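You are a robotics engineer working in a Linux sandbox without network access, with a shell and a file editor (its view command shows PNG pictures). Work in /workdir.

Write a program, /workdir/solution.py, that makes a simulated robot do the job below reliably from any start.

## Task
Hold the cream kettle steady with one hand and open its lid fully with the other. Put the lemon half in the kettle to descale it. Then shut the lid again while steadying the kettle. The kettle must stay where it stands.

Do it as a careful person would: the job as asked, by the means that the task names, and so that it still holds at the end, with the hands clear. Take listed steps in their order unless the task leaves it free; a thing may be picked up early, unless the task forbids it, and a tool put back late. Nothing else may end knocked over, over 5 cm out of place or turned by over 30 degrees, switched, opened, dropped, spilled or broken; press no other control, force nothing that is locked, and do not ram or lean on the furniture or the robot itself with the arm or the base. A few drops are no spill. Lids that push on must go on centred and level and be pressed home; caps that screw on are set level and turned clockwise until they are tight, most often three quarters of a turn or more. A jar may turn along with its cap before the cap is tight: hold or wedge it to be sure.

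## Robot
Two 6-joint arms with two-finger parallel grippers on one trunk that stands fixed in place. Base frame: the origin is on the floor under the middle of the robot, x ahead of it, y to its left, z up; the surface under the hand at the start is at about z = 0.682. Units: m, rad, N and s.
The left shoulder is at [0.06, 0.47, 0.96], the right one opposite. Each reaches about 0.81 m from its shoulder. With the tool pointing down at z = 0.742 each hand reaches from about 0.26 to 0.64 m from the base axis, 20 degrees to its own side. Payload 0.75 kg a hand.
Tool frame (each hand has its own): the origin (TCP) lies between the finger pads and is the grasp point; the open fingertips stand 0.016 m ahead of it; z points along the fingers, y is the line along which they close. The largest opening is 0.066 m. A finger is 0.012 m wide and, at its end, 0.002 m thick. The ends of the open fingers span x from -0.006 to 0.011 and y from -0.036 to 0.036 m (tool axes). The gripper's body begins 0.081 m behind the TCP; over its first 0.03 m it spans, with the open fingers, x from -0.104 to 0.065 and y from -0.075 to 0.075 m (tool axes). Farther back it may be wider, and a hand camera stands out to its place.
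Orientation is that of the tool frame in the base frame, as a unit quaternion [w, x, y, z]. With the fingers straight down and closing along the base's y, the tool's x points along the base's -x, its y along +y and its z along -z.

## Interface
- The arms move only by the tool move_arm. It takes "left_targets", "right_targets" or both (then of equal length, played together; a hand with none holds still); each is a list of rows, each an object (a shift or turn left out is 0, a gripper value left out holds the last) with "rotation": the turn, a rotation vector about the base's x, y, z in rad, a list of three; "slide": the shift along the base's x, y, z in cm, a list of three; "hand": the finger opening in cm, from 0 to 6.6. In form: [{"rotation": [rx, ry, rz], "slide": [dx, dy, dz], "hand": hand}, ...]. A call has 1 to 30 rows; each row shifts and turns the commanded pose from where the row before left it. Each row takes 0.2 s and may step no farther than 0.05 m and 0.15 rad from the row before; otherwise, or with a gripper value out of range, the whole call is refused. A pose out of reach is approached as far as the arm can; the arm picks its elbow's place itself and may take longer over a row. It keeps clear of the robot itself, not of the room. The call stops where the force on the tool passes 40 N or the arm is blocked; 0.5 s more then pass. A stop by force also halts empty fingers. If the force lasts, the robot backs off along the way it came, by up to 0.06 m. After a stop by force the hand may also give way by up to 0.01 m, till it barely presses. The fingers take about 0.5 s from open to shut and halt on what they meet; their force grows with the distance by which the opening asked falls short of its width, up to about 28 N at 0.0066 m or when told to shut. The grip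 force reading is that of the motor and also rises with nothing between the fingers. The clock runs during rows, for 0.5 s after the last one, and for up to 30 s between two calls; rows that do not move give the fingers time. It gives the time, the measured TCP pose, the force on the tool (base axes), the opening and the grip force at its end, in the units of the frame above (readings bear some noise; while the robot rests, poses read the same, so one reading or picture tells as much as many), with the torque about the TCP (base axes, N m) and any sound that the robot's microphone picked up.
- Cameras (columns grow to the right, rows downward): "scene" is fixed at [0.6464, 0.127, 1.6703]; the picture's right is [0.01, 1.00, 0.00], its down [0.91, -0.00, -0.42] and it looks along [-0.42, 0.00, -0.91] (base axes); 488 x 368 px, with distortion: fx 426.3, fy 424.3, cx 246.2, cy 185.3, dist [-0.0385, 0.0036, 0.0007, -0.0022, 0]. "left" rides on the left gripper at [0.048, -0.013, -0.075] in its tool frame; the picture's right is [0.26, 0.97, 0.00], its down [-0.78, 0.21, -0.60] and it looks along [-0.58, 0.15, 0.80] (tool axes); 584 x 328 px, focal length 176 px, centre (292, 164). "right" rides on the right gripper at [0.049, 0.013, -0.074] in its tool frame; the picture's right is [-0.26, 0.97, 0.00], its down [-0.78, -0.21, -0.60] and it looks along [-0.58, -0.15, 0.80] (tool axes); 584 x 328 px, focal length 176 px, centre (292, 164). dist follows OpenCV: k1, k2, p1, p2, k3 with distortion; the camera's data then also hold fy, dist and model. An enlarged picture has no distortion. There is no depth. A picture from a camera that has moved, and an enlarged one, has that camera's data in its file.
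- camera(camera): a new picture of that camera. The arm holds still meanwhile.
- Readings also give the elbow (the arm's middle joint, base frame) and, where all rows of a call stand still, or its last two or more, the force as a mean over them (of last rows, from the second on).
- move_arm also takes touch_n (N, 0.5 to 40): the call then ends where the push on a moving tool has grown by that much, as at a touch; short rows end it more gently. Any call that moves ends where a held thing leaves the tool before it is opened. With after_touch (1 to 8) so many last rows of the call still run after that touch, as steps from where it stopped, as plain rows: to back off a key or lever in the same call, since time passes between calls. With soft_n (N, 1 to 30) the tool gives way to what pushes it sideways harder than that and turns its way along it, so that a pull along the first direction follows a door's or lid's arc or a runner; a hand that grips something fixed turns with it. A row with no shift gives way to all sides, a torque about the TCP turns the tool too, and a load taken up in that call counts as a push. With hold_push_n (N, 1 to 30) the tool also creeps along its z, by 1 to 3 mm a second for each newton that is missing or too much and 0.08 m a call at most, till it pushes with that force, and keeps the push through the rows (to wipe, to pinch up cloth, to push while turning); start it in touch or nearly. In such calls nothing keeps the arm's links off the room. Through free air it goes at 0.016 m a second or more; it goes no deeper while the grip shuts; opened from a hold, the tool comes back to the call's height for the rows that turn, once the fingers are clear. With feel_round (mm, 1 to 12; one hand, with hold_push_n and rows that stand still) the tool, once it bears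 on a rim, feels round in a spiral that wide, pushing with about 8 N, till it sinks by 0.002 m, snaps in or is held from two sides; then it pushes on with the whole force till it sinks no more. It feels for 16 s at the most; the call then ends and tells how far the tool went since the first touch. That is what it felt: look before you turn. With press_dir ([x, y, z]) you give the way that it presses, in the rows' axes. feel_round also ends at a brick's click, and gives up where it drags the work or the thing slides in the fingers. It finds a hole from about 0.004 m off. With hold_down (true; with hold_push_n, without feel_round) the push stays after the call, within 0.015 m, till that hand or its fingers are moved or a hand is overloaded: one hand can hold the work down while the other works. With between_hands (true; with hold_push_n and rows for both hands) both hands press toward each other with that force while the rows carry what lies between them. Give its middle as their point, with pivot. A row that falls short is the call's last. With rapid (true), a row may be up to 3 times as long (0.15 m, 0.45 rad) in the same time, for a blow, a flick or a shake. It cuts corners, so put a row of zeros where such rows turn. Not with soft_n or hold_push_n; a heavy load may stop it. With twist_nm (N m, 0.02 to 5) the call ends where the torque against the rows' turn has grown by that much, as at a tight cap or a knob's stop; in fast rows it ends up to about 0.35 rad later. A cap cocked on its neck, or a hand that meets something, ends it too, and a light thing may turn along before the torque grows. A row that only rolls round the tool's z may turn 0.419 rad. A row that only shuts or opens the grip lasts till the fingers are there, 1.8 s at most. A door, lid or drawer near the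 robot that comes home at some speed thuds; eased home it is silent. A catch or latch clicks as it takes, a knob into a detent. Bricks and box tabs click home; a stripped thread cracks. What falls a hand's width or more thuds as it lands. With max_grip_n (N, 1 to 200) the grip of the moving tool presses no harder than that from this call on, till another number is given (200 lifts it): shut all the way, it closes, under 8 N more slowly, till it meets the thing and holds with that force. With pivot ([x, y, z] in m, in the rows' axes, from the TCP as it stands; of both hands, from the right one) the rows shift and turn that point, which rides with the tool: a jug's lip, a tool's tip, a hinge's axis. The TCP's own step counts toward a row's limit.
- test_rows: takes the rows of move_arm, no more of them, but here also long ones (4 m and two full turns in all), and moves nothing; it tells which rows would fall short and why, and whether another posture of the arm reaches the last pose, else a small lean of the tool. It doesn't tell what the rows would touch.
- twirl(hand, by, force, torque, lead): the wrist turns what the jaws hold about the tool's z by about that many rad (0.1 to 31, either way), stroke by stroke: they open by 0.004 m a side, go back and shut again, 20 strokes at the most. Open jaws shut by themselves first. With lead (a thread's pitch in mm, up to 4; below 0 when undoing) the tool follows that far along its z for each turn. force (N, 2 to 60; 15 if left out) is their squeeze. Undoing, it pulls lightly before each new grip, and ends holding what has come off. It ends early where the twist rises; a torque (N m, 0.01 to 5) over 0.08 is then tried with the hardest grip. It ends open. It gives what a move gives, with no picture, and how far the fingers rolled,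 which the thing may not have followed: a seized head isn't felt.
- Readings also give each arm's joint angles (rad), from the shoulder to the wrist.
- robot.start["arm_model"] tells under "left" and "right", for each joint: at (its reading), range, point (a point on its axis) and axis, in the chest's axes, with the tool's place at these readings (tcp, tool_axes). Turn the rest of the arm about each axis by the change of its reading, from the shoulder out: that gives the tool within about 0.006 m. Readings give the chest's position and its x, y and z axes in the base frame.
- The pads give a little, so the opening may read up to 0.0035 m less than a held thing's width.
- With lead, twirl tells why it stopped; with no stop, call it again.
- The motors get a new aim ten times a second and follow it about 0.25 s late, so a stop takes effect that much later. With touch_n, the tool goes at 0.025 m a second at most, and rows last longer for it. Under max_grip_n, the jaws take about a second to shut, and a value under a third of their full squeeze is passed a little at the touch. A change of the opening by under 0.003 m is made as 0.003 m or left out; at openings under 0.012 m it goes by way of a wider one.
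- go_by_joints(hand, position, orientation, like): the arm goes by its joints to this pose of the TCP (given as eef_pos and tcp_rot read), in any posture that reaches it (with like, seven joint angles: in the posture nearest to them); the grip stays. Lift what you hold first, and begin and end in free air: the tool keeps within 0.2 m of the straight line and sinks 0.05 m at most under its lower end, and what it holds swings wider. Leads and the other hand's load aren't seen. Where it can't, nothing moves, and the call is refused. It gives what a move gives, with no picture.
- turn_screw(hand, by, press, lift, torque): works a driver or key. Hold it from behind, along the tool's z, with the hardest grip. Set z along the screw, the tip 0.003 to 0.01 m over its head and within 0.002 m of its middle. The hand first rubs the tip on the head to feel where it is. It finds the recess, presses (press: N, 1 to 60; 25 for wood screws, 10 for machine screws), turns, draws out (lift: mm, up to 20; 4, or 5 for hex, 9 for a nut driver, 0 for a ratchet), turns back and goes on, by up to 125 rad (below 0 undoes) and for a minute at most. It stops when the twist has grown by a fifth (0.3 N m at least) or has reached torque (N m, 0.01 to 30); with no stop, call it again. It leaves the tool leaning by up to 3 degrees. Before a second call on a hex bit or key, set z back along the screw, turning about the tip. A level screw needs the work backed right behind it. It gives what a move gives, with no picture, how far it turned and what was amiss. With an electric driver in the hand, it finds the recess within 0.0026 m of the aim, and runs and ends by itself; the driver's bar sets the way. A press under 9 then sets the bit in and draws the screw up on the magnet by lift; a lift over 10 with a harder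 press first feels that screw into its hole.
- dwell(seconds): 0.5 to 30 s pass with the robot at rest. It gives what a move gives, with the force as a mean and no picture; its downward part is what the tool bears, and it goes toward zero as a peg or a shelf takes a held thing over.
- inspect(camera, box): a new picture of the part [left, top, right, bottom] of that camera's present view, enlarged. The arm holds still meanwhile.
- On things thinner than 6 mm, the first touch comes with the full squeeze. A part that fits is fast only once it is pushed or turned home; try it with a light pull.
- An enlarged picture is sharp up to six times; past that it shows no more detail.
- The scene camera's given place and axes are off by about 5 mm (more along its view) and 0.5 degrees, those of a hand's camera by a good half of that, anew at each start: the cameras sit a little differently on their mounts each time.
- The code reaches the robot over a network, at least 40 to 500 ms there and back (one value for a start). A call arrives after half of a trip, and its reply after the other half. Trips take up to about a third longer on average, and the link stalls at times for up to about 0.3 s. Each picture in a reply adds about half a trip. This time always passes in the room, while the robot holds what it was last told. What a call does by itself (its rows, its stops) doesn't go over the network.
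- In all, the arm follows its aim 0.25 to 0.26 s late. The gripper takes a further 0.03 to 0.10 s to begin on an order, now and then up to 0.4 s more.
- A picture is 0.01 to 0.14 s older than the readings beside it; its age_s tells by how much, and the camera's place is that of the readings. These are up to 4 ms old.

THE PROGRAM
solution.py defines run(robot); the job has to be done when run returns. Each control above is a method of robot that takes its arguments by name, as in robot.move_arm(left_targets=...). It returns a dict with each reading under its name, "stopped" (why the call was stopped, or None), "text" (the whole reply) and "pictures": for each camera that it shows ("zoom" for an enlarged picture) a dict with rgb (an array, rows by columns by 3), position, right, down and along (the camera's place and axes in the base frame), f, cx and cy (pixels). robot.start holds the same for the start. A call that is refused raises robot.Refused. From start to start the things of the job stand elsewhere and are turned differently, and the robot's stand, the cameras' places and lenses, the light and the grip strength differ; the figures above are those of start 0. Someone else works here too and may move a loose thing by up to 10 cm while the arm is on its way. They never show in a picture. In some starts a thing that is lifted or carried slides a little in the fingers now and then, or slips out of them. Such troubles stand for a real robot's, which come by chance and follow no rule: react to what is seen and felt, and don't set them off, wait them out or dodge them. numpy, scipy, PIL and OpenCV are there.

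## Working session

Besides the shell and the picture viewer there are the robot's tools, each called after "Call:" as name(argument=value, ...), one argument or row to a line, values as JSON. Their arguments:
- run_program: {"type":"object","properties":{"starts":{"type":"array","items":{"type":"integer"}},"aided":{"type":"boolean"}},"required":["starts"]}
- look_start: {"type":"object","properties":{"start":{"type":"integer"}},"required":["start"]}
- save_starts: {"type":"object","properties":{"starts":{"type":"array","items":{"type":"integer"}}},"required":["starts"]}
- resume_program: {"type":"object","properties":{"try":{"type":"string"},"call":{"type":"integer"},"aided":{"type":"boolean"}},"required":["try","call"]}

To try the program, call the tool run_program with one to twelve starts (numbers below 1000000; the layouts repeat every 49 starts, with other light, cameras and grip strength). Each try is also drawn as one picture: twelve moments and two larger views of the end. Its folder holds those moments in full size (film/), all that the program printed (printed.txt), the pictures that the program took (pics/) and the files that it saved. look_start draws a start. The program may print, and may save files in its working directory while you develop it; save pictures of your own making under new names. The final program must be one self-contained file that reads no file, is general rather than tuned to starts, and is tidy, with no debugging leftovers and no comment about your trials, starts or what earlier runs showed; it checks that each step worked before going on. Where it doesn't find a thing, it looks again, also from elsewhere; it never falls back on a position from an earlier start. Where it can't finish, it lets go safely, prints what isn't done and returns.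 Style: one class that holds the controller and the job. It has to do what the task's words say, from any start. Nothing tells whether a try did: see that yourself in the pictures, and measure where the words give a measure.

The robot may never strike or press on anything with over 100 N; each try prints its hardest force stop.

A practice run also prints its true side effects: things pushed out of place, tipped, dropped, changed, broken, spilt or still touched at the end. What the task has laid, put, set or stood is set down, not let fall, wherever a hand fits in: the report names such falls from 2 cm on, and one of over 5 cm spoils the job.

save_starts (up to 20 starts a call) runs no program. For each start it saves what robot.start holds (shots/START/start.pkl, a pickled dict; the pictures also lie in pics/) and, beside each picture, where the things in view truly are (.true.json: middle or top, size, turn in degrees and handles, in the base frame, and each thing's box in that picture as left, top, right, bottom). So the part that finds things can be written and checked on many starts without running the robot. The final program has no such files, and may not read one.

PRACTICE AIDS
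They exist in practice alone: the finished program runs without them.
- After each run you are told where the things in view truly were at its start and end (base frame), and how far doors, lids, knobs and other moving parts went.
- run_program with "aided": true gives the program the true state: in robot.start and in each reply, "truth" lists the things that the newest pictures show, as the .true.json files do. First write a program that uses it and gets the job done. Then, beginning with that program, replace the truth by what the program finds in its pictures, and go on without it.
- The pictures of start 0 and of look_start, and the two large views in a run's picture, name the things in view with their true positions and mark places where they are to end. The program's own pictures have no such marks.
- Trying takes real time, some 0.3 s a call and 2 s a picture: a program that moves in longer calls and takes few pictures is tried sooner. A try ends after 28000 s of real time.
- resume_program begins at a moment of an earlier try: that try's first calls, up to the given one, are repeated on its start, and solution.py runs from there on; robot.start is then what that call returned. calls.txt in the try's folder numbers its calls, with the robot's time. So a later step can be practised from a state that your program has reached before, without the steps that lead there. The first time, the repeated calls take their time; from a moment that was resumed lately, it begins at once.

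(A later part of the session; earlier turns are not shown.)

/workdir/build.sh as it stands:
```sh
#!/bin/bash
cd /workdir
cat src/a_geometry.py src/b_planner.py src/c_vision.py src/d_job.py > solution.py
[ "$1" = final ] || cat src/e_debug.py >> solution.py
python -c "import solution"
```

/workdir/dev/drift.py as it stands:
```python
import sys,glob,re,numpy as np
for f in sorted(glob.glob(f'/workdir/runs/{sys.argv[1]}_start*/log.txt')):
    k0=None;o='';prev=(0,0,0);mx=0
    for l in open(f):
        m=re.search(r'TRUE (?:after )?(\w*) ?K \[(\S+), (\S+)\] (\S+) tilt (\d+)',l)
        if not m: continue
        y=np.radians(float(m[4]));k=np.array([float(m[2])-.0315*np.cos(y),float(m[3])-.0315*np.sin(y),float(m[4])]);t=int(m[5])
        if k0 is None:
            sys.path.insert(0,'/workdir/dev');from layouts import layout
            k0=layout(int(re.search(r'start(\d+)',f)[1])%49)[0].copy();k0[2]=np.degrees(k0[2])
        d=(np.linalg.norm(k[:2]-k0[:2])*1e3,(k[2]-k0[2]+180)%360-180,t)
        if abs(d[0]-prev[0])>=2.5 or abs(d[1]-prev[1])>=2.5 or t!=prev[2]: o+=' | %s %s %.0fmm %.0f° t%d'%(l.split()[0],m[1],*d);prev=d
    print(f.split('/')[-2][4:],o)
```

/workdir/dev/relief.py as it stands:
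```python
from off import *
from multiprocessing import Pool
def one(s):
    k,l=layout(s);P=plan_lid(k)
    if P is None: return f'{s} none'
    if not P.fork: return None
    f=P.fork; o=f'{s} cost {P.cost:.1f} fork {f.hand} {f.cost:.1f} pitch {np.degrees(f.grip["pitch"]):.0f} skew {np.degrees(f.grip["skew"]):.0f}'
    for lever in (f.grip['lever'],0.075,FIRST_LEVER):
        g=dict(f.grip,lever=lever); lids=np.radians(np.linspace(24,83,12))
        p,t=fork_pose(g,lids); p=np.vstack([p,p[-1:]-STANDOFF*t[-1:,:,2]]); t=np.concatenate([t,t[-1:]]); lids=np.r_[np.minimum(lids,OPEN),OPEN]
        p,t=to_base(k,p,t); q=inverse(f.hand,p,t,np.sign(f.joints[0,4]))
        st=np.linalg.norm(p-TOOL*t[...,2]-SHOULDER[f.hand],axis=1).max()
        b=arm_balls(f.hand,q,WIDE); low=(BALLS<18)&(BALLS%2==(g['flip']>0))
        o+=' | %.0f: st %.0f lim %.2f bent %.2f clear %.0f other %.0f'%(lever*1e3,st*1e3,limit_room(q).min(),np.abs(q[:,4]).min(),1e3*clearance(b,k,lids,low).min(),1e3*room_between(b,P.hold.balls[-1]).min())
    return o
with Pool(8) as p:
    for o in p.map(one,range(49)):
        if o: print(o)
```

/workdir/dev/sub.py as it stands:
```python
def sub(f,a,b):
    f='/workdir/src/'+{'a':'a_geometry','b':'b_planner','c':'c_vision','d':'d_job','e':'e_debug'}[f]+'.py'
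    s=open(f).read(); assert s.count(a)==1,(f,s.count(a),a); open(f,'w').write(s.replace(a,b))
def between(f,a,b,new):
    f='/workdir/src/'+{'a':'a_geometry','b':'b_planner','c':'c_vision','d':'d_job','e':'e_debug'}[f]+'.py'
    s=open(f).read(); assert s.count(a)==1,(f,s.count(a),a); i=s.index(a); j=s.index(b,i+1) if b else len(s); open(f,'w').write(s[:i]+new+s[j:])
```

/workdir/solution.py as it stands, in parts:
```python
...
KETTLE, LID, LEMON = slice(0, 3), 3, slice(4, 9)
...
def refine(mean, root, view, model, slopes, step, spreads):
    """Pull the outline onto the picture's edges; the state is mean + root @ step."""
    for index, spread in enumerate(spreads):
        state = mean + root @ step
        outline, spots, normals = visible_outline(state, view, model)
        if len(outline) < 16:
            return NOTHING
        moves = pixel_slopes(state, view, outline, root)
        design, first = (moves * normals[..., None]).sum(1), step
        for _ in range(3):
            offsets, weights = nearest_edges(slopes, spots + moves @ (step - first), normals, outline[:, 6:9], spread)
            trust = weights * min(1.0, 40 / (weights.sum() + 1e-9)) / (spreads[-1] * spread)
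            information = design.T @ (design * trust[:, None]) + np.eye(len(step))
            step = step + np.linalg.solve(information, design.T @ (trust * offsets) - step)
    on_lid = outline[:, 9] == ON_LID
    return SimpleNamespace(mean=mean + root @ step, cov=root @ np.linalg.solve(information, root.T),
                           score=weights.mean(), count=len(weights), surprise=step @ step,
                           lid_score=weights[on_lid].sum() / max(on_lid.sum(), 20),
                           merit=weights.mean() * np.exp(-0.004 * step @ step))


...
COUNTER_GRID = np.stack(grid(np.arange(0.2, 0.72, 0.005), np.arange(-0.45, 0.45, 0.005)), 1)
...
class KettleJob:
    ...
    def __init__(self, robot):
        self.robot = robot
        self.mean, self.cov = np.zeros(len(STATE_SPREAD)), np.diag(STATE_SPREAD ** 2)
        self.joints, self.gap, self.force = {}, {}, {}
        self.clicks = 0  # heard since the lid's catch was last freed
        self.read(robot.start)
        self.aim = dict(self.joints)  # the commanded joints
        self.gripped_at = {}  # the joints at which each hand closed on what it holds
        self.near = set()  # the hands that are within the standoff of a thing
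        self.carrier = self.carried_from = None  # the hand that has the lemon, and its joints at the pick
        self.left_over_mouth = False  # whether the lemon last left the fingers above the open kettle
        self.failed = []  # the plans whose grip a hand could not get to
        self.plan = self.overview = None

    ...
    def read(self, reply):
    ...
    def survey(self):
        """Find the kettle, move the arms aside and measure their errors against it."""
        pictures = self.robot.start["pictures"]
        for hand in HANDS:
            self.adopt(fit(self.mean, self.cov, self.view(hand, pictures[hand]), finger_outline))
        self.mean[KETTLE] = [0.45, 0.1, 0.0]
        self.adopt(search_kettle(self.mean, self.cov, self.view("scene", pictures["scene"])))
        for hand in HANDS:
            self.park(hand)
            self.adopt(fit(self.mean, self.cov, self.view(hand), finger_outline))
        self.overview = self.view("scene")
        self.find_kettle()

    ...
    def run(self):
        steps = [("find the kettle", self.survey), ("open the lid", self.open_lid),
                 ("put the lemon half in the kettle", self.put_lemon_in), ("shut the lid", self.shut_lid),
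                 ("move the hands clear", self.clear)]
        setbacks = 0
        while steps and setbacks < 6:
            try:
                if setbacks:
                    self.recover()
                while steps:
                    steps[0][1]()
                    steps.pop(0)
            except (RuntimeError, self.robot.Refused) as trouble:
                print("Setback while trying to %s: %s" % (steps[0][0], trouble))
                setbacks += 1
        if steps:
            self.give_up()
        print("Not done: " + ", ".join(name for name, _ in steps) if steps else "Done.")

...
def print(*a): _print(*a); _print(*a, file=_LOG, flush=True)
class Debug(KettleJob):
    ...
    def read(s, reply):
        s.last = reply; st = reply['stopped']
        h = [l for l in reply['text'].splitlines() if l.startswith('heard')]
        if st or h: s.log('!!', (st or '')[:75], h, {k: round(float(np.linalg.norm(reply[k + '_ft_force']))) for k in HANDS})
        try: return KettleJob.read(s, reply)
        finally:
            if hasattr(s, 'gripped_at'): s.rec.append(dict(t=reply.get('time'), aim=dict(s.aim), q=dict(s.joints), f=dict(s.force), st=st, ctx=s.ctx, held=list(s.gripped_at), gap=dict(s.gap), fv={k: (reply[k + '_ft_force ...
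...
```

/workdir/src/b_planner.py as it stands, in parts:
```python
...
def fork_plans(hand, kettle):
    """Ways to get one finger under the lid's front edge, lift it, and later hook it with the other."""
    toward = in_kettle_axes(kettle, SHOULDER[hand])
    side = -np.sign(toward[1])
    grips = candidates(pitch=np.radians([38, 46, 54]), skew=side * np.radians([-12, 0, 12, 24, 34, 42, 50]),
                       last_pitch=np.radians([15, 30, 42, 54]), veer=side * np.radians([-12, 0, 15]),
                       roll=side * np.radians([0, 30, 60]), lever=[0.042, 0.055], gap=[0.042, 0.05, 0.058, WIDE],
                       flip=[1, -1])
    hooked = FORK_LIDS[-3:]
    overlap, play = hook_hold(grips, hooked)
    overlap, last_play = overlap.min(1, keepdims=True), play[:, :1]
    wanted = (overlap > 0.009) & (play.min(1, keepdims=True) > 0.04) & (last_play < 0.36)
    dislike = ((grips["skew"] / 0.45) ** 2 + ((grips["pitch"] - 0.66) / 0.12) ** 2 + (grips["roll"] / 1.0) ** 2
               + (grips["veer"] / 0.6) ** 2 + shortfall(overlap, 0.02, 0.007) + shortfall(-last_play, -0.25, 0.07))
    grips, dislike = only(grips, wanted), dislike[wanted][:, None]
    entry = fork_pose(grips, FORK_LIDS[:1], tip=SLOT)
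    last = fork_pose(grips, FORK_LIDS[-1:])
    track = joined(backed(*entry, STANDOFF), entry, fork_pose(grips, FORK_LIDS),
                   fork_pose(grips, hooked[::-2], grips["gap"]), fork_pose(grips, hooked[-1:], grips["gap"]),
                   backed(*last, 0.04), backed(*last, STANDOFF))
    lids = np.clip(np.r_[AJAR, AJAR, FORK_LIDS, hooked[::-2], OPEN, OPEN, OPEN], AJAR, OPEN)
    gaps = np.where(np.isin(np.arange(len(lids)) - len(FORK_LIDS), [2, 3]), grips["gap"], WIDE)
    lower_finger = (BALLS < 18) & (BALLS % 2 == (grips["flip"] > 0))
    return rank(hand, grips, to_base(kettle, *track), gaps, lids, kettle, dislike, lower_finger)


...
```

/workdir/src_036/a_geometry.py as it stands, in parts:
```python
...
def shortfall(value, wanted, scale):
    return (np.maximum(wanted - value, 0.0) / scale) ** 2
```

```bash
cd /workdir/dev; cat > /tmp/e.py <<'E'
from sub import *
sub('b','''    dislike = ((grips["skew"] / 0.45) ** 2 + ((grips["pitch"] - 0.66) / 0.12) ** 2 + (grips["roll"] / 1.0) ** 2
               + (grips["veer"] / 0.6) ** 2 + shortfall(overlap, 0.02, 0.007) + shortfall(-last_play, -0.25, 0.07))
''','''    slope = np.sin(grips["pitch"]) * np.cos(grips["skew"])  # a finger that comes in too flat rests on the rim
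    dislike = ((grips["skew"] / 0.45) ** 2 + ((grips["pitch"] - 0.66) / 0.12) ** 2 + grips["roll"] ** 2
               + (grips["veer"] / 0.6) ** 2 + shortfall(slope, 0.54, 0.04) + shortfall(overlap, 0.02, 0.007)
               + shortfall(-last_play, -0.25, 0.07))
''')
E
PYTHONPATH=. python /tmp/e.py; cd ..; ./build.sh; cd dev; sed -i 's/Pool(8)/Pool(2)/' relief.py; OMP_NUM_THREADS=1 timeout 550 python relief.py | cut -c1-50,140-
```

```text
1 cost 10.9 fork right 3.8 pitch 38 skew 24 | 55: r 45 | 97: st 540 lim 0.57 bent 0.51 clear 21 other 51
2 cost 14.4 fork left 5.9 pitch 46 skew -34 | 55: r 43 | 97: st 513 lim 0.52 bent 0.53 clear 17 other 43
3 cost 23.9 fork right 13.5 pitch 46 skew 34 | 55:er 45 | 97: st 574 lim 0.28 bent 0.24 clear 17 other 51
4 cost 8.8 fork left 2.8 pitch 38 skew 24 | 55: st59 | 97: st 446 lim 0.85 bent 0.46 clear 18 other 80
5 cost 9.7 fork right 4.6 pitch 38 skew -12 | 55: r 69 | 97: st 537 lim 0.63 bent 0.35 clear 20 other 88
8 cost 9.2 fork right 3.9 pitch 38 skew 0 | 55: st39 | 97: st 533 lim 0.58 bent 0.52 clear 23 other 45
9 cost 11.0 fork left 3.1 pitch 38 skew 12 | 55: sr 112 | 97: st 515 lim 0.58 bent 0.61 clear 21 other 124
10 cost 10.3 fork right 4.9 pitch 38 skew -0 | 55:er 90 | 97: st 546 lim 0.56 bent 0.45 clear 23 other 105
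11 cost 10.0 fork right 3.8 pitch 38 skew 24 | 55:er 38 | 97: st 543 lim 0.55 bent 0.60 clear 21 other 42
13 cost 9.9 fork right 3.5 pitch 38 skew 12 | 55: r 36 | 97: st 536 lim 0.64 bent 0.48 clear 20 other 41
16 cost 21.4 fork right 13.3 pitch 46 skew -34 | 5ther 69 | 97: st 555 lim 0.40 bent 0.18 clear 18 other 85
17 cost 10.1 fork left 3.1 pitch 38 skew 12 | 55: r 86 | 97: st 481 lim 0.88 bent 0.61 clear 21 other 102
19 cost 9.9 fork left 4.6 pitch 38 skew 12 | 55: s 109 | 97: st 557 lim 0.55 bent 0.50 clear 20 other 126
20 cost 18.9 fork right 8.7 pitch 38 skew 34 | 55:er 44 | 97: st 555 lim 0.39 bent 0.54 clear 20 other 50
23 cost 12.8 fork right 7.4 pitch 38 skew -24 | 55her 83 | 97: st 568 lim 0.44 bent 0.41 clear 21 other 101
25 cost 14.6 fork left 6.4 pitch 46 skew -42 | 55:er 45 | 97: st 462 lim 0.71 bent 0.65 clear 15 other 44
27 cost 14.3 fork left 2.8 pitch 38 skew 24 | 55: r 63 | 97: st 483 lim 0.82 bent 0.47 clear 18 other 83
28 cost 7.6 fork left 2.6 pitch 38 skew -24 | 55: r 81 | 97: st 536 lim 0.63 bent 0.62 clear 18 other 95
30 cost 9.5 fork right 4.4 pitch 38 skew -0 | 55: r 78 | 97: st 542 lim 0.25 bent 0.57 clear 21 other 96
31 cost 8.2 fork left 3.1 pitch 38 skew -12 | 55: r 100 | 97: st 488 lim 0.86 bent 0.80 clear 21 other 112
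32 cost 14.4 fork right 7.5 pitch 38 skew 24 | 55:er 59 | 97: st 560 lim 0.48 bent 0.34 clear 21 other 74
33 cost 12.5 fork left 3.0 pitch 38 skew -12 | 55:er 70 | 97: st 539 lim 0.66 bent 0.58 clear 19 other 88
35 cost 15.8 fork left 7.2 pitch 46 skew -42 | 55:er 45 | 97: st 501 lim 0.59 bent 0.48 clear 15 other 44
38 cost 16.4 fork right 8.4 pitch 38 skew -12 | 55her 83 | 97: st 575 lim 0.40 bent 0.39 clear 22 other 101
39 cost 11.9 fork right 5.2 pitch 38 skew 24 | 55:er 59 | 97: st 521 lim 0.53 bent 0.35 clear 21 other 74
41 cost 7.6 fork right 2.4 pitch 38 skew -12 | 55:er 76 | 97: st 529 lim 0.53 bent 0.55 clear 20 other 97
43 cost 13.7 fork right 6.9 pitch 38 skew -12 | 55her 81 | 97: st 563 lim 0.46 bent 0.36 clear 22 other 99
45 cost 10.5 fork right 5.2 pitch 38 skew 12 | 55:er 60 | 97: st 547 lim 0.59 bent 0.34 clear 20 other 74
46 cost 8.5 fork right 3.4 pitch 38 skew 0 | 55: s 41 | 97: st 534 lim 0.72 bent 0.63 clear 20 other 53
47 cost 8.9 fork left 2.4 pitch 38 skew -24 | 55: r 60 | 97: st 531 lim 0.65 bent 0.68 clear 18 other 75
```

Call:
run_program(
  starts=[150,199,163,212,182,231,280,172,167,149,170,186],
  aided=true,
)

```text
start 150: the program ran to its end; ended at 415 s after 249 calls; force stops 0; side effects: none; picture: runs/038_start150/film.png
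truly, at the start (base frame, m): kettle middle [0.537, 0.105, 0.78], turned 16.0 degrees; kettle lid middle [0.51, 0.097, 0.881], turned to -0.0 degrees (shut 0.0, open 82.0); lemon half middle [0.299, -0.18, 0.695], turned 54.0 degrees; lid middle [0.52, 0.315, 0.777], turned -81.0 degrees; apricot jam jar middle [0.52, 0.315, 0.731], turned -81.0 degrees
truly, at the end (base frame, m): kettle middle [0.537, 0.104, 0.78], turned 15.0 degrees; kettle lid middle [0.51, 0.098, 0.881], turned to -0.0 degrees (shut 0.0, open 82.0); lid middle [0.52, 0.315, 0.777], turned -81.0 degrees; slice of bread middle [0.449, 0.51, 0.694]; bread tray middle [0.45, 0.58, 0.704], turned -90.0 degrees
truly, parts that move: kettle lid turns from 0 (shut) to 82 (open) degrees: -0 at the start, -0 to 82 on the way, -0 at the end; toaster browning dial turns from 0 (shut) to 180 (open) degrees: 90 at the start, 90 to 90 on the way, 90 at the end; toaster lever slides from 0 (shut) to 60 (open) mm: -0 at the start, -0 to -0 on the way, -0 at the end; kettle switch turns from 0 (shut) to 14 (open) degrees: -0 at the start, -0 to -0 on the way, 0 at the end; left ring knob turns from 0 (shut) to 160 (open) degrees: 0 at the start, 0 to 0 on the way, 0 at the end; match box lid turns from 0 (shut) to 88 (open) degrees: -0 at the start, -0 to -0 on the way, -0 at the end
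Done.
real 1661 s, robot 414 s

start 199: the program ran to its end; ended at 393 s after 216 calls; force stops 0; side effects: none; picture: runs/038_start199/film.png
truly, at the start (base frame, m): kettle middle [0.537, 0.105, 0.78], turned 16.0 degrees; kettle lid middle [0.51, 0.097, 0.881], turned to -0.0 degrees (shut 0.0, open 82.0); lemon half middle [0.299, -0.18, 0.695], turned 54.0 degrees; lid middle [0.52, 0.315, 0.777], turned -81.0 degrees; apricot jam jar middle [0.52, 0.315, 0.731], turned -81.0 degrees; lid middle [0.63, 0.36, 0.777], turned -76.0 degrees; strawberry jam jar middle [0.63, 0.36, 0.731], turned -76.0 degrees; slice of bread middle [0.449, 0.51, 0.694]
truly, at the end (base frame, m): kettle middle [0.537, 0.104, 0.78], turned 15.0 degrees; kettle lid middle [0.51, 0.098, 0.881], turned to -0.0 degrees (shut 0.0, open 82.0); lid middle [0.52, 0.315, 0.777], turned -81.0 degrees; slice of bread middle [0.449, 0.51, 0.694]; bread tray middle [0.45, 0.58, 0.704], turned -90.0 degrees
truly, parts that move: kettle lid turns from 0 (shut) to 82 (open) degrees: -0 at the start, -0 to 82 on the way, -0 at the end; toaster browning dial turns from 0 (shut) to 180 (open) degrees: 90 at the start, 90 to 90 on the way, 90 at the end; toaster lever slides from 0 (shut) to 60 (open) mm: -0 at the start, -0 to -0 on the way, -0 at the end; kettle switch turns from 0 (shut) to 14 (open) degrees: -0 at the start, -0 to -0 on the way, 0 at the end; match box lid turns from 0 (shut) to 88 (open) degrees: -0 at the start, -0 to -0 on the way, -0 at the end; igniter button slides from 0 (shut) to 4 (open) mm: -0 at the start, -0 to -0 on the way, -0 at the end; left ring knob turns from 0 (shut) to 160 (open) degrees: 0 at the start, 0 to 0 on the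 way, 0 at the end
Done.
real 1564 s, robot 392 s

start 163: the program ran to its end; ended at 387 s after 249 calls; force stops 0; side effects: none; picture: runs/038_start163/film.png
truly, at the start (base frame, m): kettle middle [0.529, 0.102, 0.78], turned 80.0 degrees; kettle lid middle [0.524, 0.074, 0.881], turned to -0.0 degrees (shut 0.0, open 82.0); lemon half middle [0.326, -0.051, 0.695], turned 68.0 degrees; lid middle [0.52, 0.365, 0.777], turned -81.0 degrees; apricot jam jar middle [0.52, 0.365, 0.731], turned -81.0 degrees; lid middle [0.63, 0.41, 0.777], turned -76.0 degrees
truly, at the end (base frame, m): kettle middle [0.529, 0.102, 0.78], turned 80.0 degrees; kettle lid middle [0.524, 0.074, 0.881], turned to -0.0 degrees (shut 0.0, open 82.0); lemon half middle [0.528, 0.06, 0.709], turned 114.0 degrees; lid middle [0.52, 0.365, 0.777], turned -81.0 degrees; apricot jam jar middle [0.52, 0.365, 0.731], turned -81.0 degrees
truly, parts that move: kettle lid turns from 0 (shut) to 82 (open) degrees: -0 at the start, -0 to 82 on the way, -0 at the end; toaster browning dial turns from 0 (shut) to 180 (open) degrees: 90 at the start, 90 to 90 on the way, 90 at the end; toaster lever slides from 0 (shut) to 60 (open) mm: -0 at the start, -0 to -0 on the way, -0 at the end; kettle switch turns from 0 (shut) to 14 (open) degrees: -0 at the start, -0 to -0 on the way, 0 at the end; igniter button slides from 0 (shut) to 4 (open) mm: -0 at the start, -0 to -0 on the way, -0 at the end
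Setback with the lemon: the right hand lost its hold
Setback with the lemon: the right hand lost its hold
Done.
real 1549 s, robot 387 s

start 212: the program ran to its end; ended at 347 s after 190 calls; force stops 0; side effects: none; picture: runs/038_start212/film.png
truly, at the start (base frame, m): kettle middle [0.529, 0.102, 0.78], turned 80.0 degrees; kettle lid middle [0.524, 0.074, 0.881], turned to -0.0 degrees (shut 0.0, open 82.0); lemon half middle [0.326, -0.051, 0.695], turned 68.0 degrees
truly, at the end (base frame, m): kettle middle [0.529, 0.101, 0.78], turned 79.0 degrees; kettle lid middle [0.524, 0.073, 0.881], turned to -0.0 degrees (shut 0.0, open 82.0); lemon half middle [0.536, 0.101, 0.716], turned 83.0 degrees; lid middle [0.52, 0.365, 0.777], turned -81.0 degrees; apricot jam jar middle [0.52, 0.365, 0.731], turned -81.0 degrees
truly, parts that move: kettle lid turns from 0 (shut) to 82 (open) degrees: -0 at the start, -0 to 82 on the way, -0 at the end; toaster browning dial turns from 0 (shut) to 180 (open) degrees: 90 at the start, 90 to 90 on the way, 90 at the end; toaster lever slides from 0 (shut) to 60 (open) mm: -0 at the start, -0 to -0 on the way, -0 at the end; kettle switch turns from 0 (shut) to 14 (open) degrees: -0 at the start, -0 to -0 on the way, 0 at the end; igniter button slides from 0 (shut) to 4 (open) mm: -0 at the start, -0 to -0 on the way, -0 at the end
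Done.
real 1386 s, robot 347 s

start 182: the program ran to its end; ended at 301 s after 212 calls; force stops 0; side effects: none; picture: runs/038_start182/film.png
truly, at the start (base frame, m): kettle middle [0.576, 0.109, 0.78], turned -4.0 degrees; kettle lid middle [0.548, 0.111, 0.881], turned to -0.0 degrees (shut 0.0, open 82.0); lemon half middle [0.401, -0.022, 0.695], turned -48.0 degrees; lid middle [0.52, 0.315, 0.777], turned -81.0 degrees; apricot jam jar middle [0.52, 0.315, 0.731], turned -81.0 degrees; lid middle [0.63, 0.36, 0.777], turned -76.0 degrees
truly, at the end (base frame, m): kettle middle [0.577, 0.108, 0.78], turned -5.0 degrees; kettle lid middle [0.549, 0.111, 0.881], turned to -0.0 degrees (shut 0.0, open 82.0); lid middle [0.52, 0.315, 0.777], turned -81.0 degrees
truly, parts that move: kettle lid turns from 0 (shut) to 82 (open) degrees: -0 at the start, -0 to 82 on the way, -0 at the end; toaster browning dial turns from 0 (shut) to 180 (open) degrees: 90 at the start, 90 to 90 on the way, 90 at the end; igniter button slides from 0 (shut) to 4 (open) mm: -0 at the start, -0 to -0 on the way, -0 at the end; match box lid turns from 0 (shut) to 88 (open) degrees: -0 at the start, -0 to -0 on the way, -0 at the end; kettle switch turns from 0 (shut) to 14 (open) degrees: -0 at the start, -0 to -0 on the way, 0 at the end; toaster lever slides from 0 (shut) to 60 (open) mm: -0 at the start, -0 to -0 on the way, -0 at the end; left ring knob turns from 0 (shut) to 160 (open) degrees: 0 at the start, 0 to 0 on the way, 0 at the end
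Done.
real 1125 s, robot 301 s

start 231: the program ran to its end; ended at 384 s after 214 calls; force stops 0; side effects: none; picture: runs/038_start231/film.png
truly, at the start (base frame, m): kettle middle [0.576, 0.109, 0.78], turned -4.0 degrees; kettle lid middle [0.548, 0.111, 0.881], turned to -0.0 degrees (shut 0.0, open 82.0); lemon half middle [0.401, -0.022, 0.695], turned -48.0 degrees; lid middle [0.52, 0.315, 0.777], turned -81.0 degrees
truly, at the end (base frame, m): kettle middle [0.576, 0.108, 0.78], turned -5.0 degrees; kettle lid middle [0.548, 0.112, 0.881], turned to -0.0 degrees (shut 0.0, open 82.0); lid middle [0.52, 0.315, 0.777], turned -81.0 degrees; slice of bread middle [0.449, 0.51, 0.694]; bread tray middle [0.45, 0.58, 0.704], turned -90.0 degrees; toaster browning dial middle [0.573, 0.54, 0.751], turned to 90.0 degrees (shut 0.0, open 180.0)
truly, parts that move: kettle lid turns from 0 (shut) to 82 (open) degrees: -0 at the start, -0 to 82 on the way, -0 at the end; toaster browning dial turns from 0 (shut) to 180 (open) degrees: 90 at the start, 90 to 90 on the way, 90 at the end; igniter button slides from 0 (shut) to 4 (open) mm: -0 at the start, -0 to -0 on the way, -0 at the end; match box lid turns from 0 (shut) to 88 (open) degrees: -0 at the start, -0 to -0 on the way, -0 at the end; kettle switch turns from 0 (shut) to 14 (open) degrees: -0 at the start, -0 to -0 on the way, 0 at the end; toaster lever slides from 0 (shut) to 60 (open) mm: -0 at the start, -0 to -0 on the way, -0 at the end
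Done.
real 1297 s, robot 384 s

start 280: the program ran to its end; ended at 273 s after 211 calls; force stops 0; side effects: none; picture: runs/038_start280/film.png
truly, at the start (base frame, m): kettle middle [0.576, 0.109, 0.78], turned -4.0 degrees; kettle lid middle [0.548, 0.111, 0.881], turned to -0.0 degrees (shut 0.0, open 82.0); lemon half middle [0.401, -0.022, 0.695], turned -48.0 degrees; lid middle [0.52, 0.315, 0.777], turned -81.0 degrees; apricot jam jar middle [0.52, 0.315, 0.731], turned -81.0 degrees
truly, at the end (base frame, m): kettle middle [0.577, 0.108, 0.78], turned -5.0 degrees; kettle lid middle [0.549, 0.111, 0.881], turned to -0.0 degrees (shut 0.0, open 82.0); lid middle [0.52, 0.315, 0.777], turned -81.0 degrees; bread tray middle [0.45, 0.58, 0.704], turned -90.0 degrees
truly, parts that move: kettle lid turns from 0 (shut) to 82 (open) degrees: -0 at the start, -0 to 82 on the way, -0 at the end; toaster browning dial turns from 0 (shut) to 180 (open) degrees: 90 at the start, 90 to 90 on the way, 90 at the end; igniter button slides from 0 (shut) to 4 (open) mm: -0 at the start, -0 to -0 on the way, -0 at the end; match box lid turns from 0 (shut) to 88 (open) degrees: -0 at the start, -0 to -0 on the way, -0 at the end; kettle switch turns from 0 (shut) to 14 (open) degrees: -0 at the start, -0 to -0 on the way, 0 at the end; toaster lever slides from 0 (shut) to 60 (open) mm: -0 at the start, -0 to -0 on the way, -0 at the end
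Done.
real 1056 s, robot 273 s

start 172: the program ran to its end; ended at 291 s after 218 calls; force stops 0; side effects: none; picture: runs/038_start172/film.png
truly, at the start (base frame, m): kettle middle [0.511, 0.131, 0.78], turned -13.0 degrees; kettle lid middle [0.484, 0.138, 0.881], turned to -0.0 degrees (shut 0.0, open 82.0); lemon half middle [0.308, -0.088, 0.695], turned -141.0 degrees; lid middle [0.52, 0.315, 0.777], turned -81.0 degrees; kettle switch middle [0.513, 0.032, 0.704], turned to -0.0 degrees (shut 0.0, open 14.0); apricot jam jar middle [0.52, 0.315, 0.731], turned -81.0 degrees
truly, at the end (base frame, m): kettle middle [0.51, 0.131, 0.78], turned -14.0 degrees; kettle lid middle [0.483, 0.138, 0.881], turned to -0.0 degrees (shut 0.0, open 82.0); lid middle [0.52, 0.315, 0.777], turned -81.0 degrees; slice of bread middle [0.449, 0.51, 0.694]; bread tray middle [0.45, 0.58, 0.704], turned -90.0 degrees
truly, parts that move: kettle lid turns from 0 (shut) to 82 (open) degrees: -0 at the start, -0 to 82 on the way, -0 at the end; kettle switch turns from 0 (shut) to 14 (open) degrees: -0 at the start, -0 to -0 on the way, 0 at the end; toaster browning dial turns from 0 (shut) to 180 (open) degrees: 90 at the start, 90 to 90 on the way, 90 at the end; toaster lever slides from 0 (shut) to 60 (open) mm: -0 at the start, -0 to -0 on the way, -0 at the end; match box lid turns from 0 (shut) to 88 (open) degrees: -0 at the start, -0 to -0 on the way, -0 at the end
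Done.
real 1126 s, robot 291 s

start 167: the program ran to its end; ended at 328 s after 196 calls; force stops 0; side effects: none; picture: runs/038_start167/film.png
truly, at the start (base frame, m): kettle middle [0.473, 0.142, 0.78], turned -5.0 degrees; kettle lid middle [0.446, 0.145, 0.881], turned to -0.0 degrees (shut 0.0, open 82.0); lemon half middle [0.502, -0.17, 0.695], turned 122.0 degrees; kettle switch middle [0.489, 0.044, 0.704], turned to -0.0 degrees (shut 0.0, open 14.0)
truly, at the end (base frame, m): kettle middle [0.474, 0.142, 0.78], turned -7.0 degrees; kettle lid middle [0.446, 0.146, 0.881], turned to -0.0 degrees (shut 0.0, open 82.0); lemon half middle [0.419, 0.126, 0.709], turned -119.0 degrees; lid middle [0.57, 0.315, 0.777], turned -81.0 degrees
truly, parts that move: kettle lid turns from 0 (shut) to 82 (open) degrees: -0 at the start, -0 to 82 on the way, -0 at the end; kettle switch turns from 0 (shut) to 14 (open) degrees: -0 at the start, -0 to -0 on the way, 0 at the end; toaster browning dial turns from 0 (shut) to 180 (open) degrees: 90 at the start, 90 to 90 on the way, 90 at the end; toaster lever slides from 0 (shut) to 60 (open) mm: -0 at the start, -0 to -0 on the way, -0 at the end; igniter button slides from 0 (shut) to 4 (open) mm: -0 at the start, -0 to -0 on the way, -0 at the end
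Done.
real 1300 s, robot 328 s

start 149: the program ran to its end; ended at 297 s after 216 calls; force stops 0; side effects: none; picture: runs/038_start149/film.png
truly, at the start (base frame, m): kettle middle [0.574, 0.085, 0.78], turned -18.0 degrees; kettle lid middle [0.547, 0.094, 0.881], turned to -0.0 degrees (shut 0.0, open 82.0); lemon half middle [0.385, -0.252, 0.695], turned 158.0 degrees; lid middle [0.52, 0.265, 0.777], turned -81.0 degrees; apricot jam jar middle [0.52, 0.265, 0.731], turned -81.0 degrees
truly, at the end (base frame, m): kettle middle [0.573, 0.086, 0.78], turned -19.0 degrees; kettle lid middle [0.547, 0.096, 0.881], turned to -0.0 degrees (shut 0.0, open 82.0); lid middle [0.52, 0.265, 0.777], turned -81.0 degrees; slice of bread middle [0.449, 0.46, 0.694]; bread tray middle [0.45, 0.53, 0.704], turned -90.0 degrees; toaster browning dial middle [0.573, 0.49, 0.751], turned to 90.0 degrees (shut 0.0, open 180.0)
truly, parts that move: kettle lid turns from 0 (shut) to 82 (open) degrees: -0 at the start, -0 to 82 on the way, -0 at the end; toaster browning dial turns from 0 (shut) to 180 (open) degrees: 90 at the start, 90 to 90 on the way, 90 at the end; kettle switch turns from 0 (shut) to 14 (open) degrees: -0 at the start, -0 to -0 on the way, 0 at the end; match box lid turns from 0 (shut) to 88 (open) degrees: -0 at the start, -0 to -0 on the way, -0 at the end; toaster lever slides from 0 (shut) to 60 (open) mm: -0 at the start, -0 to -0 on the way, -0 at the end
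Done.
real 1170 s, robot 297 s

start 170: the program ran to its end; ended at 357 s after 192 calls; force stops 0; side effects: none; picture: runs/038_start170/film.png
truly, at the start (base frame, m): kettle middle [0.36, 0.164, 0.78], turned 75.0 degrees; kettle lid middle [0.352, 0.137, 0.881], turned to -0.0 degrees (shut 0.0, open 82.0); lemon half middle [0.463, -0.109, 0.695], turned 99.0 degrees; lid middle [0.52, 0.365, 0.777], turned -81.0 degrees; kettle switch middle [0.46, 0.162, 0.704], turned to -0.0 degrees (shut 0.0, open 14.0); apricot jam jar middle [0.52, 0.365, 0.731], turned -81.0 degrees; lid middle [0.63, 0.41, 0.777], turned -75.0 degrees
truly, at the end (base frame, m): kettle middle [0.36, 0.164, 0.78], turned 75.0 degrees; kettle lid middle [0.352, 0.137, 0.881], turned to -0.0 degrees (shut 0.0, open 82.0); lemon half middle [0.355, 0.121, 0.709], turned 130.0 degrees; lid middle [0.52, 0.365, 0.777], turned -81.0 degrees; apricot jam jar middle [0.52, 0.365, 0.731], turned -81.0 degrees; slice of bread middle [0.449, 0.56, 0.694]
truly, parts that move: kettle lid turns from 0 (shut) to 82 (open) degrees: -0 at the start, -0 to 82 on the way, -0 at the end; kettle switch turns from 0 (shut) to 14 (open) degrees: -0 at the start, -0 to -0 on the way, 0 at the end; toaster browning dial turns from 0 (shut) to 180 (open) degrees: 90 at the start, 90 to 90 on the way, 90 at the end; toaster lever slides from 0 (shut) to 60 (open) mm: -0 at the start, -0 to -0 on the way, -0 at the end
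Done.
real 1435 s, robot 357 s

start 186: the program ran to its end; ended at 315 s after 211 calls; force stops 0; side effects: none; picture: runs/038_start186/film.png
truly, at the start (base frame, m): kettle middle [0.424, 0.139, 0.78], turned 5.0 degrees; kettle lid middle [0.396, 0.137, 0.881], turned to -0.0 degrees (shut 0.0, open 82.0); lemon half middle [0.372, 0.005, 0.695], turned 21.0 degrees; lid middle [0.52, 0.315, 0.777], turned -81.0 degrees; apricot jam jar middle [0.52, 0.315, 0.731], turned -81.0 degrees; kettle switch middle [0.456, 0.044, 0.704], turned to -0.0 degrees (shut 0.0, open 14.0); lid middle [0.63, 0.36, 0.777], turned -76.0 degrees
truly, at the end (base frame, m): kettle middle [0.423, 0.138, 0.78], turned 5.0 degrees; kettle lid middle [0.395, 0.137, 0.881], turned to -0.0 degrees (shut 0.0, open 82.0); lid middle [0.52, 0.315, 0.777], turned -81.0 degrees; slice of bread middle [0.449, 0.51, 0.694]
truly, parts that move: kettle lid turns from 0 (shut) to 82 (open) degrees: -0 at the start, -0 to 82 on the way, -0 at the end; kettle switch turns from 0 (shut) to 14 (open) degrees: -0 at the start, -0 to -0 on the way, 0 at the end; toaster browning dial turns from 0 (shut) to 180 (open) degrees: 90 at the start, 90 to 90 on the way, 90 at the end; toaster lever slides from 0 (shut) to 60 (open) mm: -0 at the start, -0 to -0 on the way, -0 at the end; match box lid turns from 0 (shut) to 88 (open) degrees: -0 at the start, -0 to -0 on the way, -0 at the end; left ring knob turns from 0 (shut) to 160 (open) degrees: 0 at the start, 0 to 0 on the way, 0 at the end
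Done.
real 1353 s, robot 315 s
```

```bash
cd /workdir; cp -r src src_038; python dev/drift.py 038; for r in runs/038_*; do echo "$r $(grep 'after drop_lemon' $r/log.txt | tail -1 | cut -c1-140) | ins $(sed -n '/> get_under_lid/,/after get_under_lid/p' $r/log.txt | grep -c 'follow ')"; done; python -m pyflakes solution.py 2>&1 | head
```

```text
start149 
start150 
start163  | 87  1mm 0° t1 | 92 lift_with_finger 1mm 0° t0
start167 
start170 
start172 
start182 
start186 
start199 
start212 
start231 
start280 
runs/038_start149   204  TRUE after drop_lemon K [0.573, 0.085] -19.0 tilt 0 lid 81.8 L [0.539, 0.093, 0.709] tilt 180 | ins 1
runs/038_start150   321  TRUE after drop_lemon K [0.537, 0.104] 15.0 tilt 0 lid 81.8 L [0.51, 0.122, 0.71] tilt 159 | ins 1
runs/038_start163   306  TRUE after drop_lemon K [0.529, 0.102] 80.0 tilt 0 lid 81.8 L [0.528, 0.06, 0.709] tilt 179 | ins 1
runs/038_start167   232  TRUE after drop_lemon K [0.474, 0.142] -7.0 tilt 0 lid 81.8 L [0.42, 0.126, 0.709] tilt 0 | ins 1
runs/038_start170   267  TRUE after drop_lemon K [0.36, 0.164] 75.0 tilt 0 lid 81.8 L [0.354, 0.121, 0.709] tilt 180 | ins 1
runs/038_start172   197  TRUE after drop_lemon K [0.511, 0.131] -13.0 tilt 0 lid 81.8 L [0.468, 0.148, 0.709] tilt 180 | ins 1
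runs/038_start182   203  TRUE after drop_lemon K [0.577, 0.108] -5.0 tilt 0 lid 81.9 L [0.534, 0.12, 0.709] tilt 179 | ins 1
runs/038_start186   230  TRUE after drop_lemon K [0.423, 0.139] 4.0 tilt 0 lid 81.8 L [0.394, 0.137, 0.709] tilt 180 | ins 1
runs/038_start199   290  TRUE after drop_lemon K [0.537, 0.104] 15.0 tilt 0 lid 81.8 L [0.496, 0.126, 0.716] tilt 115 | ins 1
runs/038_start212   246  TRUE after drop_lemon K [0.53, 0.101] 79.0 tilt 0 lid 81.8 L [0.536, 0.101, 0.716] tilt 117 | ins 1
runs/038_start231   260  TRUE after drop_lemon K [0.576, 0.108] -5.0 tilt 0 lid 81.8 L [0.527, 0.132, 0.709] tilt 180 | ins 1
runs/038_start280   186  TRUE after drop_lemon K [0.576, 0.108] -5.0 tilt 0 lid 81.8 L [0.531, 0.122, 0.709] tilt 176 | ins 1
python3.13: No module named pyflakes
```

```bash
cd /workdir/dev; cat > /tmp/e.py <<'E'
from sub import *
sub('d','''        self.mean[KETTLE] = [0.45, 0.1, 0.0]
''','''        self.mean[:2] = COUNTER_GRID.mean(0)  # till the kettle is found, the arms keep off the counter's middle
''')
sub('d','''        self.robot = robot
        self.mean, self.cov =''','''        self.robot = robot
        self.troubles = (RuntimeError, ValueError, robot.Refused)
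        self.mean, self.cov =''')
sub('d','''            except (RuntimeError, self.robot.Refused) as trouble:
                print("Setback while''','''            except self.troubles as trouble:
                print("Setback while''')
sub('d','''            except (RuntimeError, self.robot.Refused) as trouble:
                print("The %s hand''','''            except self.troubles as trouble:
                print("The %s hand''')
E
PYTHONPATH=. python /tmp/e.py; cd ..; ./build.sh final; python - <<'E'
import ast,re,collections
src=open('/workdir/solution.py').read(); t=ast.parse(src)
loads=collections.Counter(); defs=[]
for n in ast.walk(t):
    if isinstance(n,ast.Name) and isinstance(n.ctx,ast.Load): loads[n.id]+=1
    if isinstance(n,ast.Attribute) and isinstance(n.ctx,ast.Load): loads[n.attr]+=1
for n in ast.walk(t):
    if isinstance(n,(ast.FunctionDef,ast.ClassDef)) and not loads[n.name]: print('unused def',n.name)
    if isinstance(n,ast.Attribute) and isinstance(n.ctx,ast.Store) and not loads[n.attr]: print('unused attr',n.attr)
    if isinstance(n,ast.FunctionDef):
        l={x.id for x in ast.walk(n) if isinstance(x,ast.Name) and isinstance(x.ctx,ast.Load)}
        for x in ast.walk(n):
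            if isinstance(x,ast.Name) and isinstance(x.ctx,ast.Store) and x.id not in l and x.id!='_': print('unused local',n.name,x.id)
        for a in n.args.args:
            if a.arg not in l and a.arg!='self': print('unused arg',n.name,a.arg)
for n in t.body:
    if isinstance(n,ast.Assign):
        for x in ast.walk(n):
            if isinstance(x,ast.Name) and isinstance(x.ctx,ast.Store) and not loads[x.id]: print('unused const',x.id)
print(max(len(l) for l in src.splitlines()), len(src.splitlines()))
print(re.findall(r'truth|open\(|pickle|import \w+',src))
E
cat dev/t_scene.py
```

```text
unused arg finger_outline state
unused local refine index
unused def __init__
120 1703
['import SimpleNamespace', 'import cv2', 'import numpy', 'import cdist', 'import Rotation', 'open(', 'open(', 'open(', 'open(', 'open(', 'open(']
from off import *
for s in (range(49) if len(sys.argv)<2 else map(int,sys.argv[1:])):
    st=pickle.load(open(f'/workdir/shots/{s}/start.pkl','rb'));k,l=layout(s);m,c=fresh();o=f'{s}:'
    t=time.time();v=mkview('scene',st['pictures']['scene'],st);f=search_kettle(m,c,v)
    if f.score: e=f.mean[:3]-k;o+=' K %.2f n%d %.0f %.0f %.0f'%(f.score,f.count,e[0]*1e3,e[1]*1e3,np.degrees((e[2]+np.pi)%(2*np.pi)-np.pi));m,c=f.mean,f.cov
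    f=search_lemon(m,c,v)
    if f.score: e=f.mean[LEMON]-l;o+=' L %.2f %.0f %.0f'%(f.score,e[0]*1e3,e[1]*1e3)
    for h in HANDS:
        f=fit(m,c,mkview(h,st['pictures'][h],st),finger_outline);o+=' F %.2f'%f.score
    print(o,end=' | ' if s%2==0 else '\n',flush=True)
print(time.time()-t)
```

```bash
cd /workdir/dev; cat > /tmp/e.py <<'E'
from sub import *
sub('c','for index, spread in enumerate(spreads):','for spread in spreads:')
E
PYTHONPATH=. python /tmp/e.py; cd ..; ./build.sh final; grep -n "open(" solution.py | grep -v lid_is_open; grep -n "print(" solution.py; cd dev; OMP_NUM_THREADS=1 timeout 560 python t_scene.py | sed 's/ F [0-9.]*//g'
```

```text
1599:                print("Setback with the lemon: %s" % trouble)
1688:                print("Setback while trying to %s: %s" % (steps[0][0], trouble))
1692:        print("Not done: " + ", ".join(name for name, _ in steps) if steps else "Done.")
1699:                print("The %s hand is not clear: %s" % (hand, trouble))Traceback (most recent call last):
  File "/workdir/dev/t_scene.py", line 7, in <module>
    if f.score: e=f.mean[LEMON]-l;o+=' L %.2f %.0f %.0f'%(f.score,e[0]*1e3,e[1]*1e3)
                  ~~~~~~~~~~~~~^~
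ValueError: operands could not be broadcast together with shapes (5,) (2,) 
```

```bash
cd /workdir/dev; sed -i 's/f.mean\[LEMON\]-l/f.mean[LEMON][:2]-l/; s/m,c=fresh();/m,c=fresh();m[:2]=COUNTER_GRID.mean(0);/' t_scene.py; OMP_NUM_THREADS=1 timeout 570 python t_scene.py | sed 's/ F [0-9.]*//g'
```

```text
0: K 0.49 n297 -2 -4 0 L 0.67 -1 -1 | 1: K 0.52 n318 -4 -3 -1 L 0.61 -6 -1
2: K 0.56 n320 -15 0 -1 L 0.69 -16 -1 | 3: K 0.54 n317 -8 -0 1 L 0.62 -9 -1
4: K 0.52 n319 -4 -2 -1 L 0.69 -7 -3 | 5: K 0.48 n316 1 -0 1 L 0.70 1 0
6: K 0.54 n314 4 8 -1 L 0.67 1 11 | 7: K 0.52 n319 14 -4 -1 L 0.81 15 -0
8: K 0.56 n289 2 -9 1 L 0.81 0 -10 | 9: K 0.56 n293 -11 2 -0 L 0.63 -12 1
10: K 0.55 n266 -8 1 -0 L 0.64 -9 1 | 11: K 0.55 n316 -4 -5 0 L 0.69 -5 -4
12: K 0.50 n316 -11 5 0 L 0.68 -11 6 | 13: K 0.49 n322 1 3 1 L 0.63 4 4
14: K 0.50 n326 -0 1 0 L 0.70 -3 3 | 15: K 0.48 n314 -1 4 -0 L 0.72 -1 8
16: K 0.59 n287 -2 8 0 L 0.66 -4 10 | 17: K 0.45 n328 -6 -9 0 L 0.65 -9 -8
18: K 0.48 n302 -5 -12 -0 L 0.69 -7 -11 | 19: K 0.50 n319 -4 5 -1 L 0.71 -6 7
20: K 0.54 n317 -9 3 1 L 0.70 -9 7 | 21: K 0.50 n304 3 -11 -1 L 0.72 3 -10
22: K 0.55 n288 5 6 -1 L 0.62 5 8 | 23: K 0.55 n267 4 9 -1 L 0.63 2 13
24: K 0.61 n329 4 -5 -0 L 0.63 7 -5 | 25: K 0.50 n320 4 -4 1 L 0.75 3 -4
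26: K 0.59 n287 -1 9 1 L 0.67 -3 10 | 27: K 0.51 n327 -0 14 -1 L 0.68 -1 16
28: K 0.57 n312 -4 2 1 L 0.69 -1 5 | 29: K 0.55 n318 1 15 1 L 0.62 3 18
30: K 0.47 n232 4 -2 0 L 0.64 1 -4 | 31: K 0.49 n322 -3 -2 -0 L 0.67 -4 -1
32: K 0.45 n322 -4 10 -0 L 0.66 -8 13 | 33: K 0.51 n277 3 2 0 L 0.64 2 4
34: K 0.52 n328 -6 13 -0 L 0.69 -7 18 | 35: K 0.58 n319 -11 6 -1 L 0.74 -13 8
36: K 0.51 n300 -12 1 1 L 0.64 -14 3 | 37: K 0.51 n313 2 8 -1 L 0.64 -2 11
38: K 0.53 n318 -3 -1 0 L 0.67 -4 0 | 39: K 0.60 n279 -7 7 -1 L 0.72 -9 9
40: K 0.52 n212 3 -2 0 L 0.66 2 -2 | 41: K 0.53 n305 -2 -6 1 L 0.67 -4 -4
42: K 0.59 n277 3 6 -1 L 0.59 1 10 | 43: K 0.48 n280 5 -11 0 L 0.63 6 -11
44: K 0.49 n321 -4 -3 0 L 0.68 -6 -2 | 45: K 0.50 n319 -2 -2 0 L 0.67 -5 -1
46: K 0.44 n326 10 -9 2 L 0.70 6 -9 | 47: K 0.48 n325 -1 2 -0 L 0.68 -1 3
48: K 0.50 n286 1 0 -0 L 0.66 1 3 | 3.127000093460083
```

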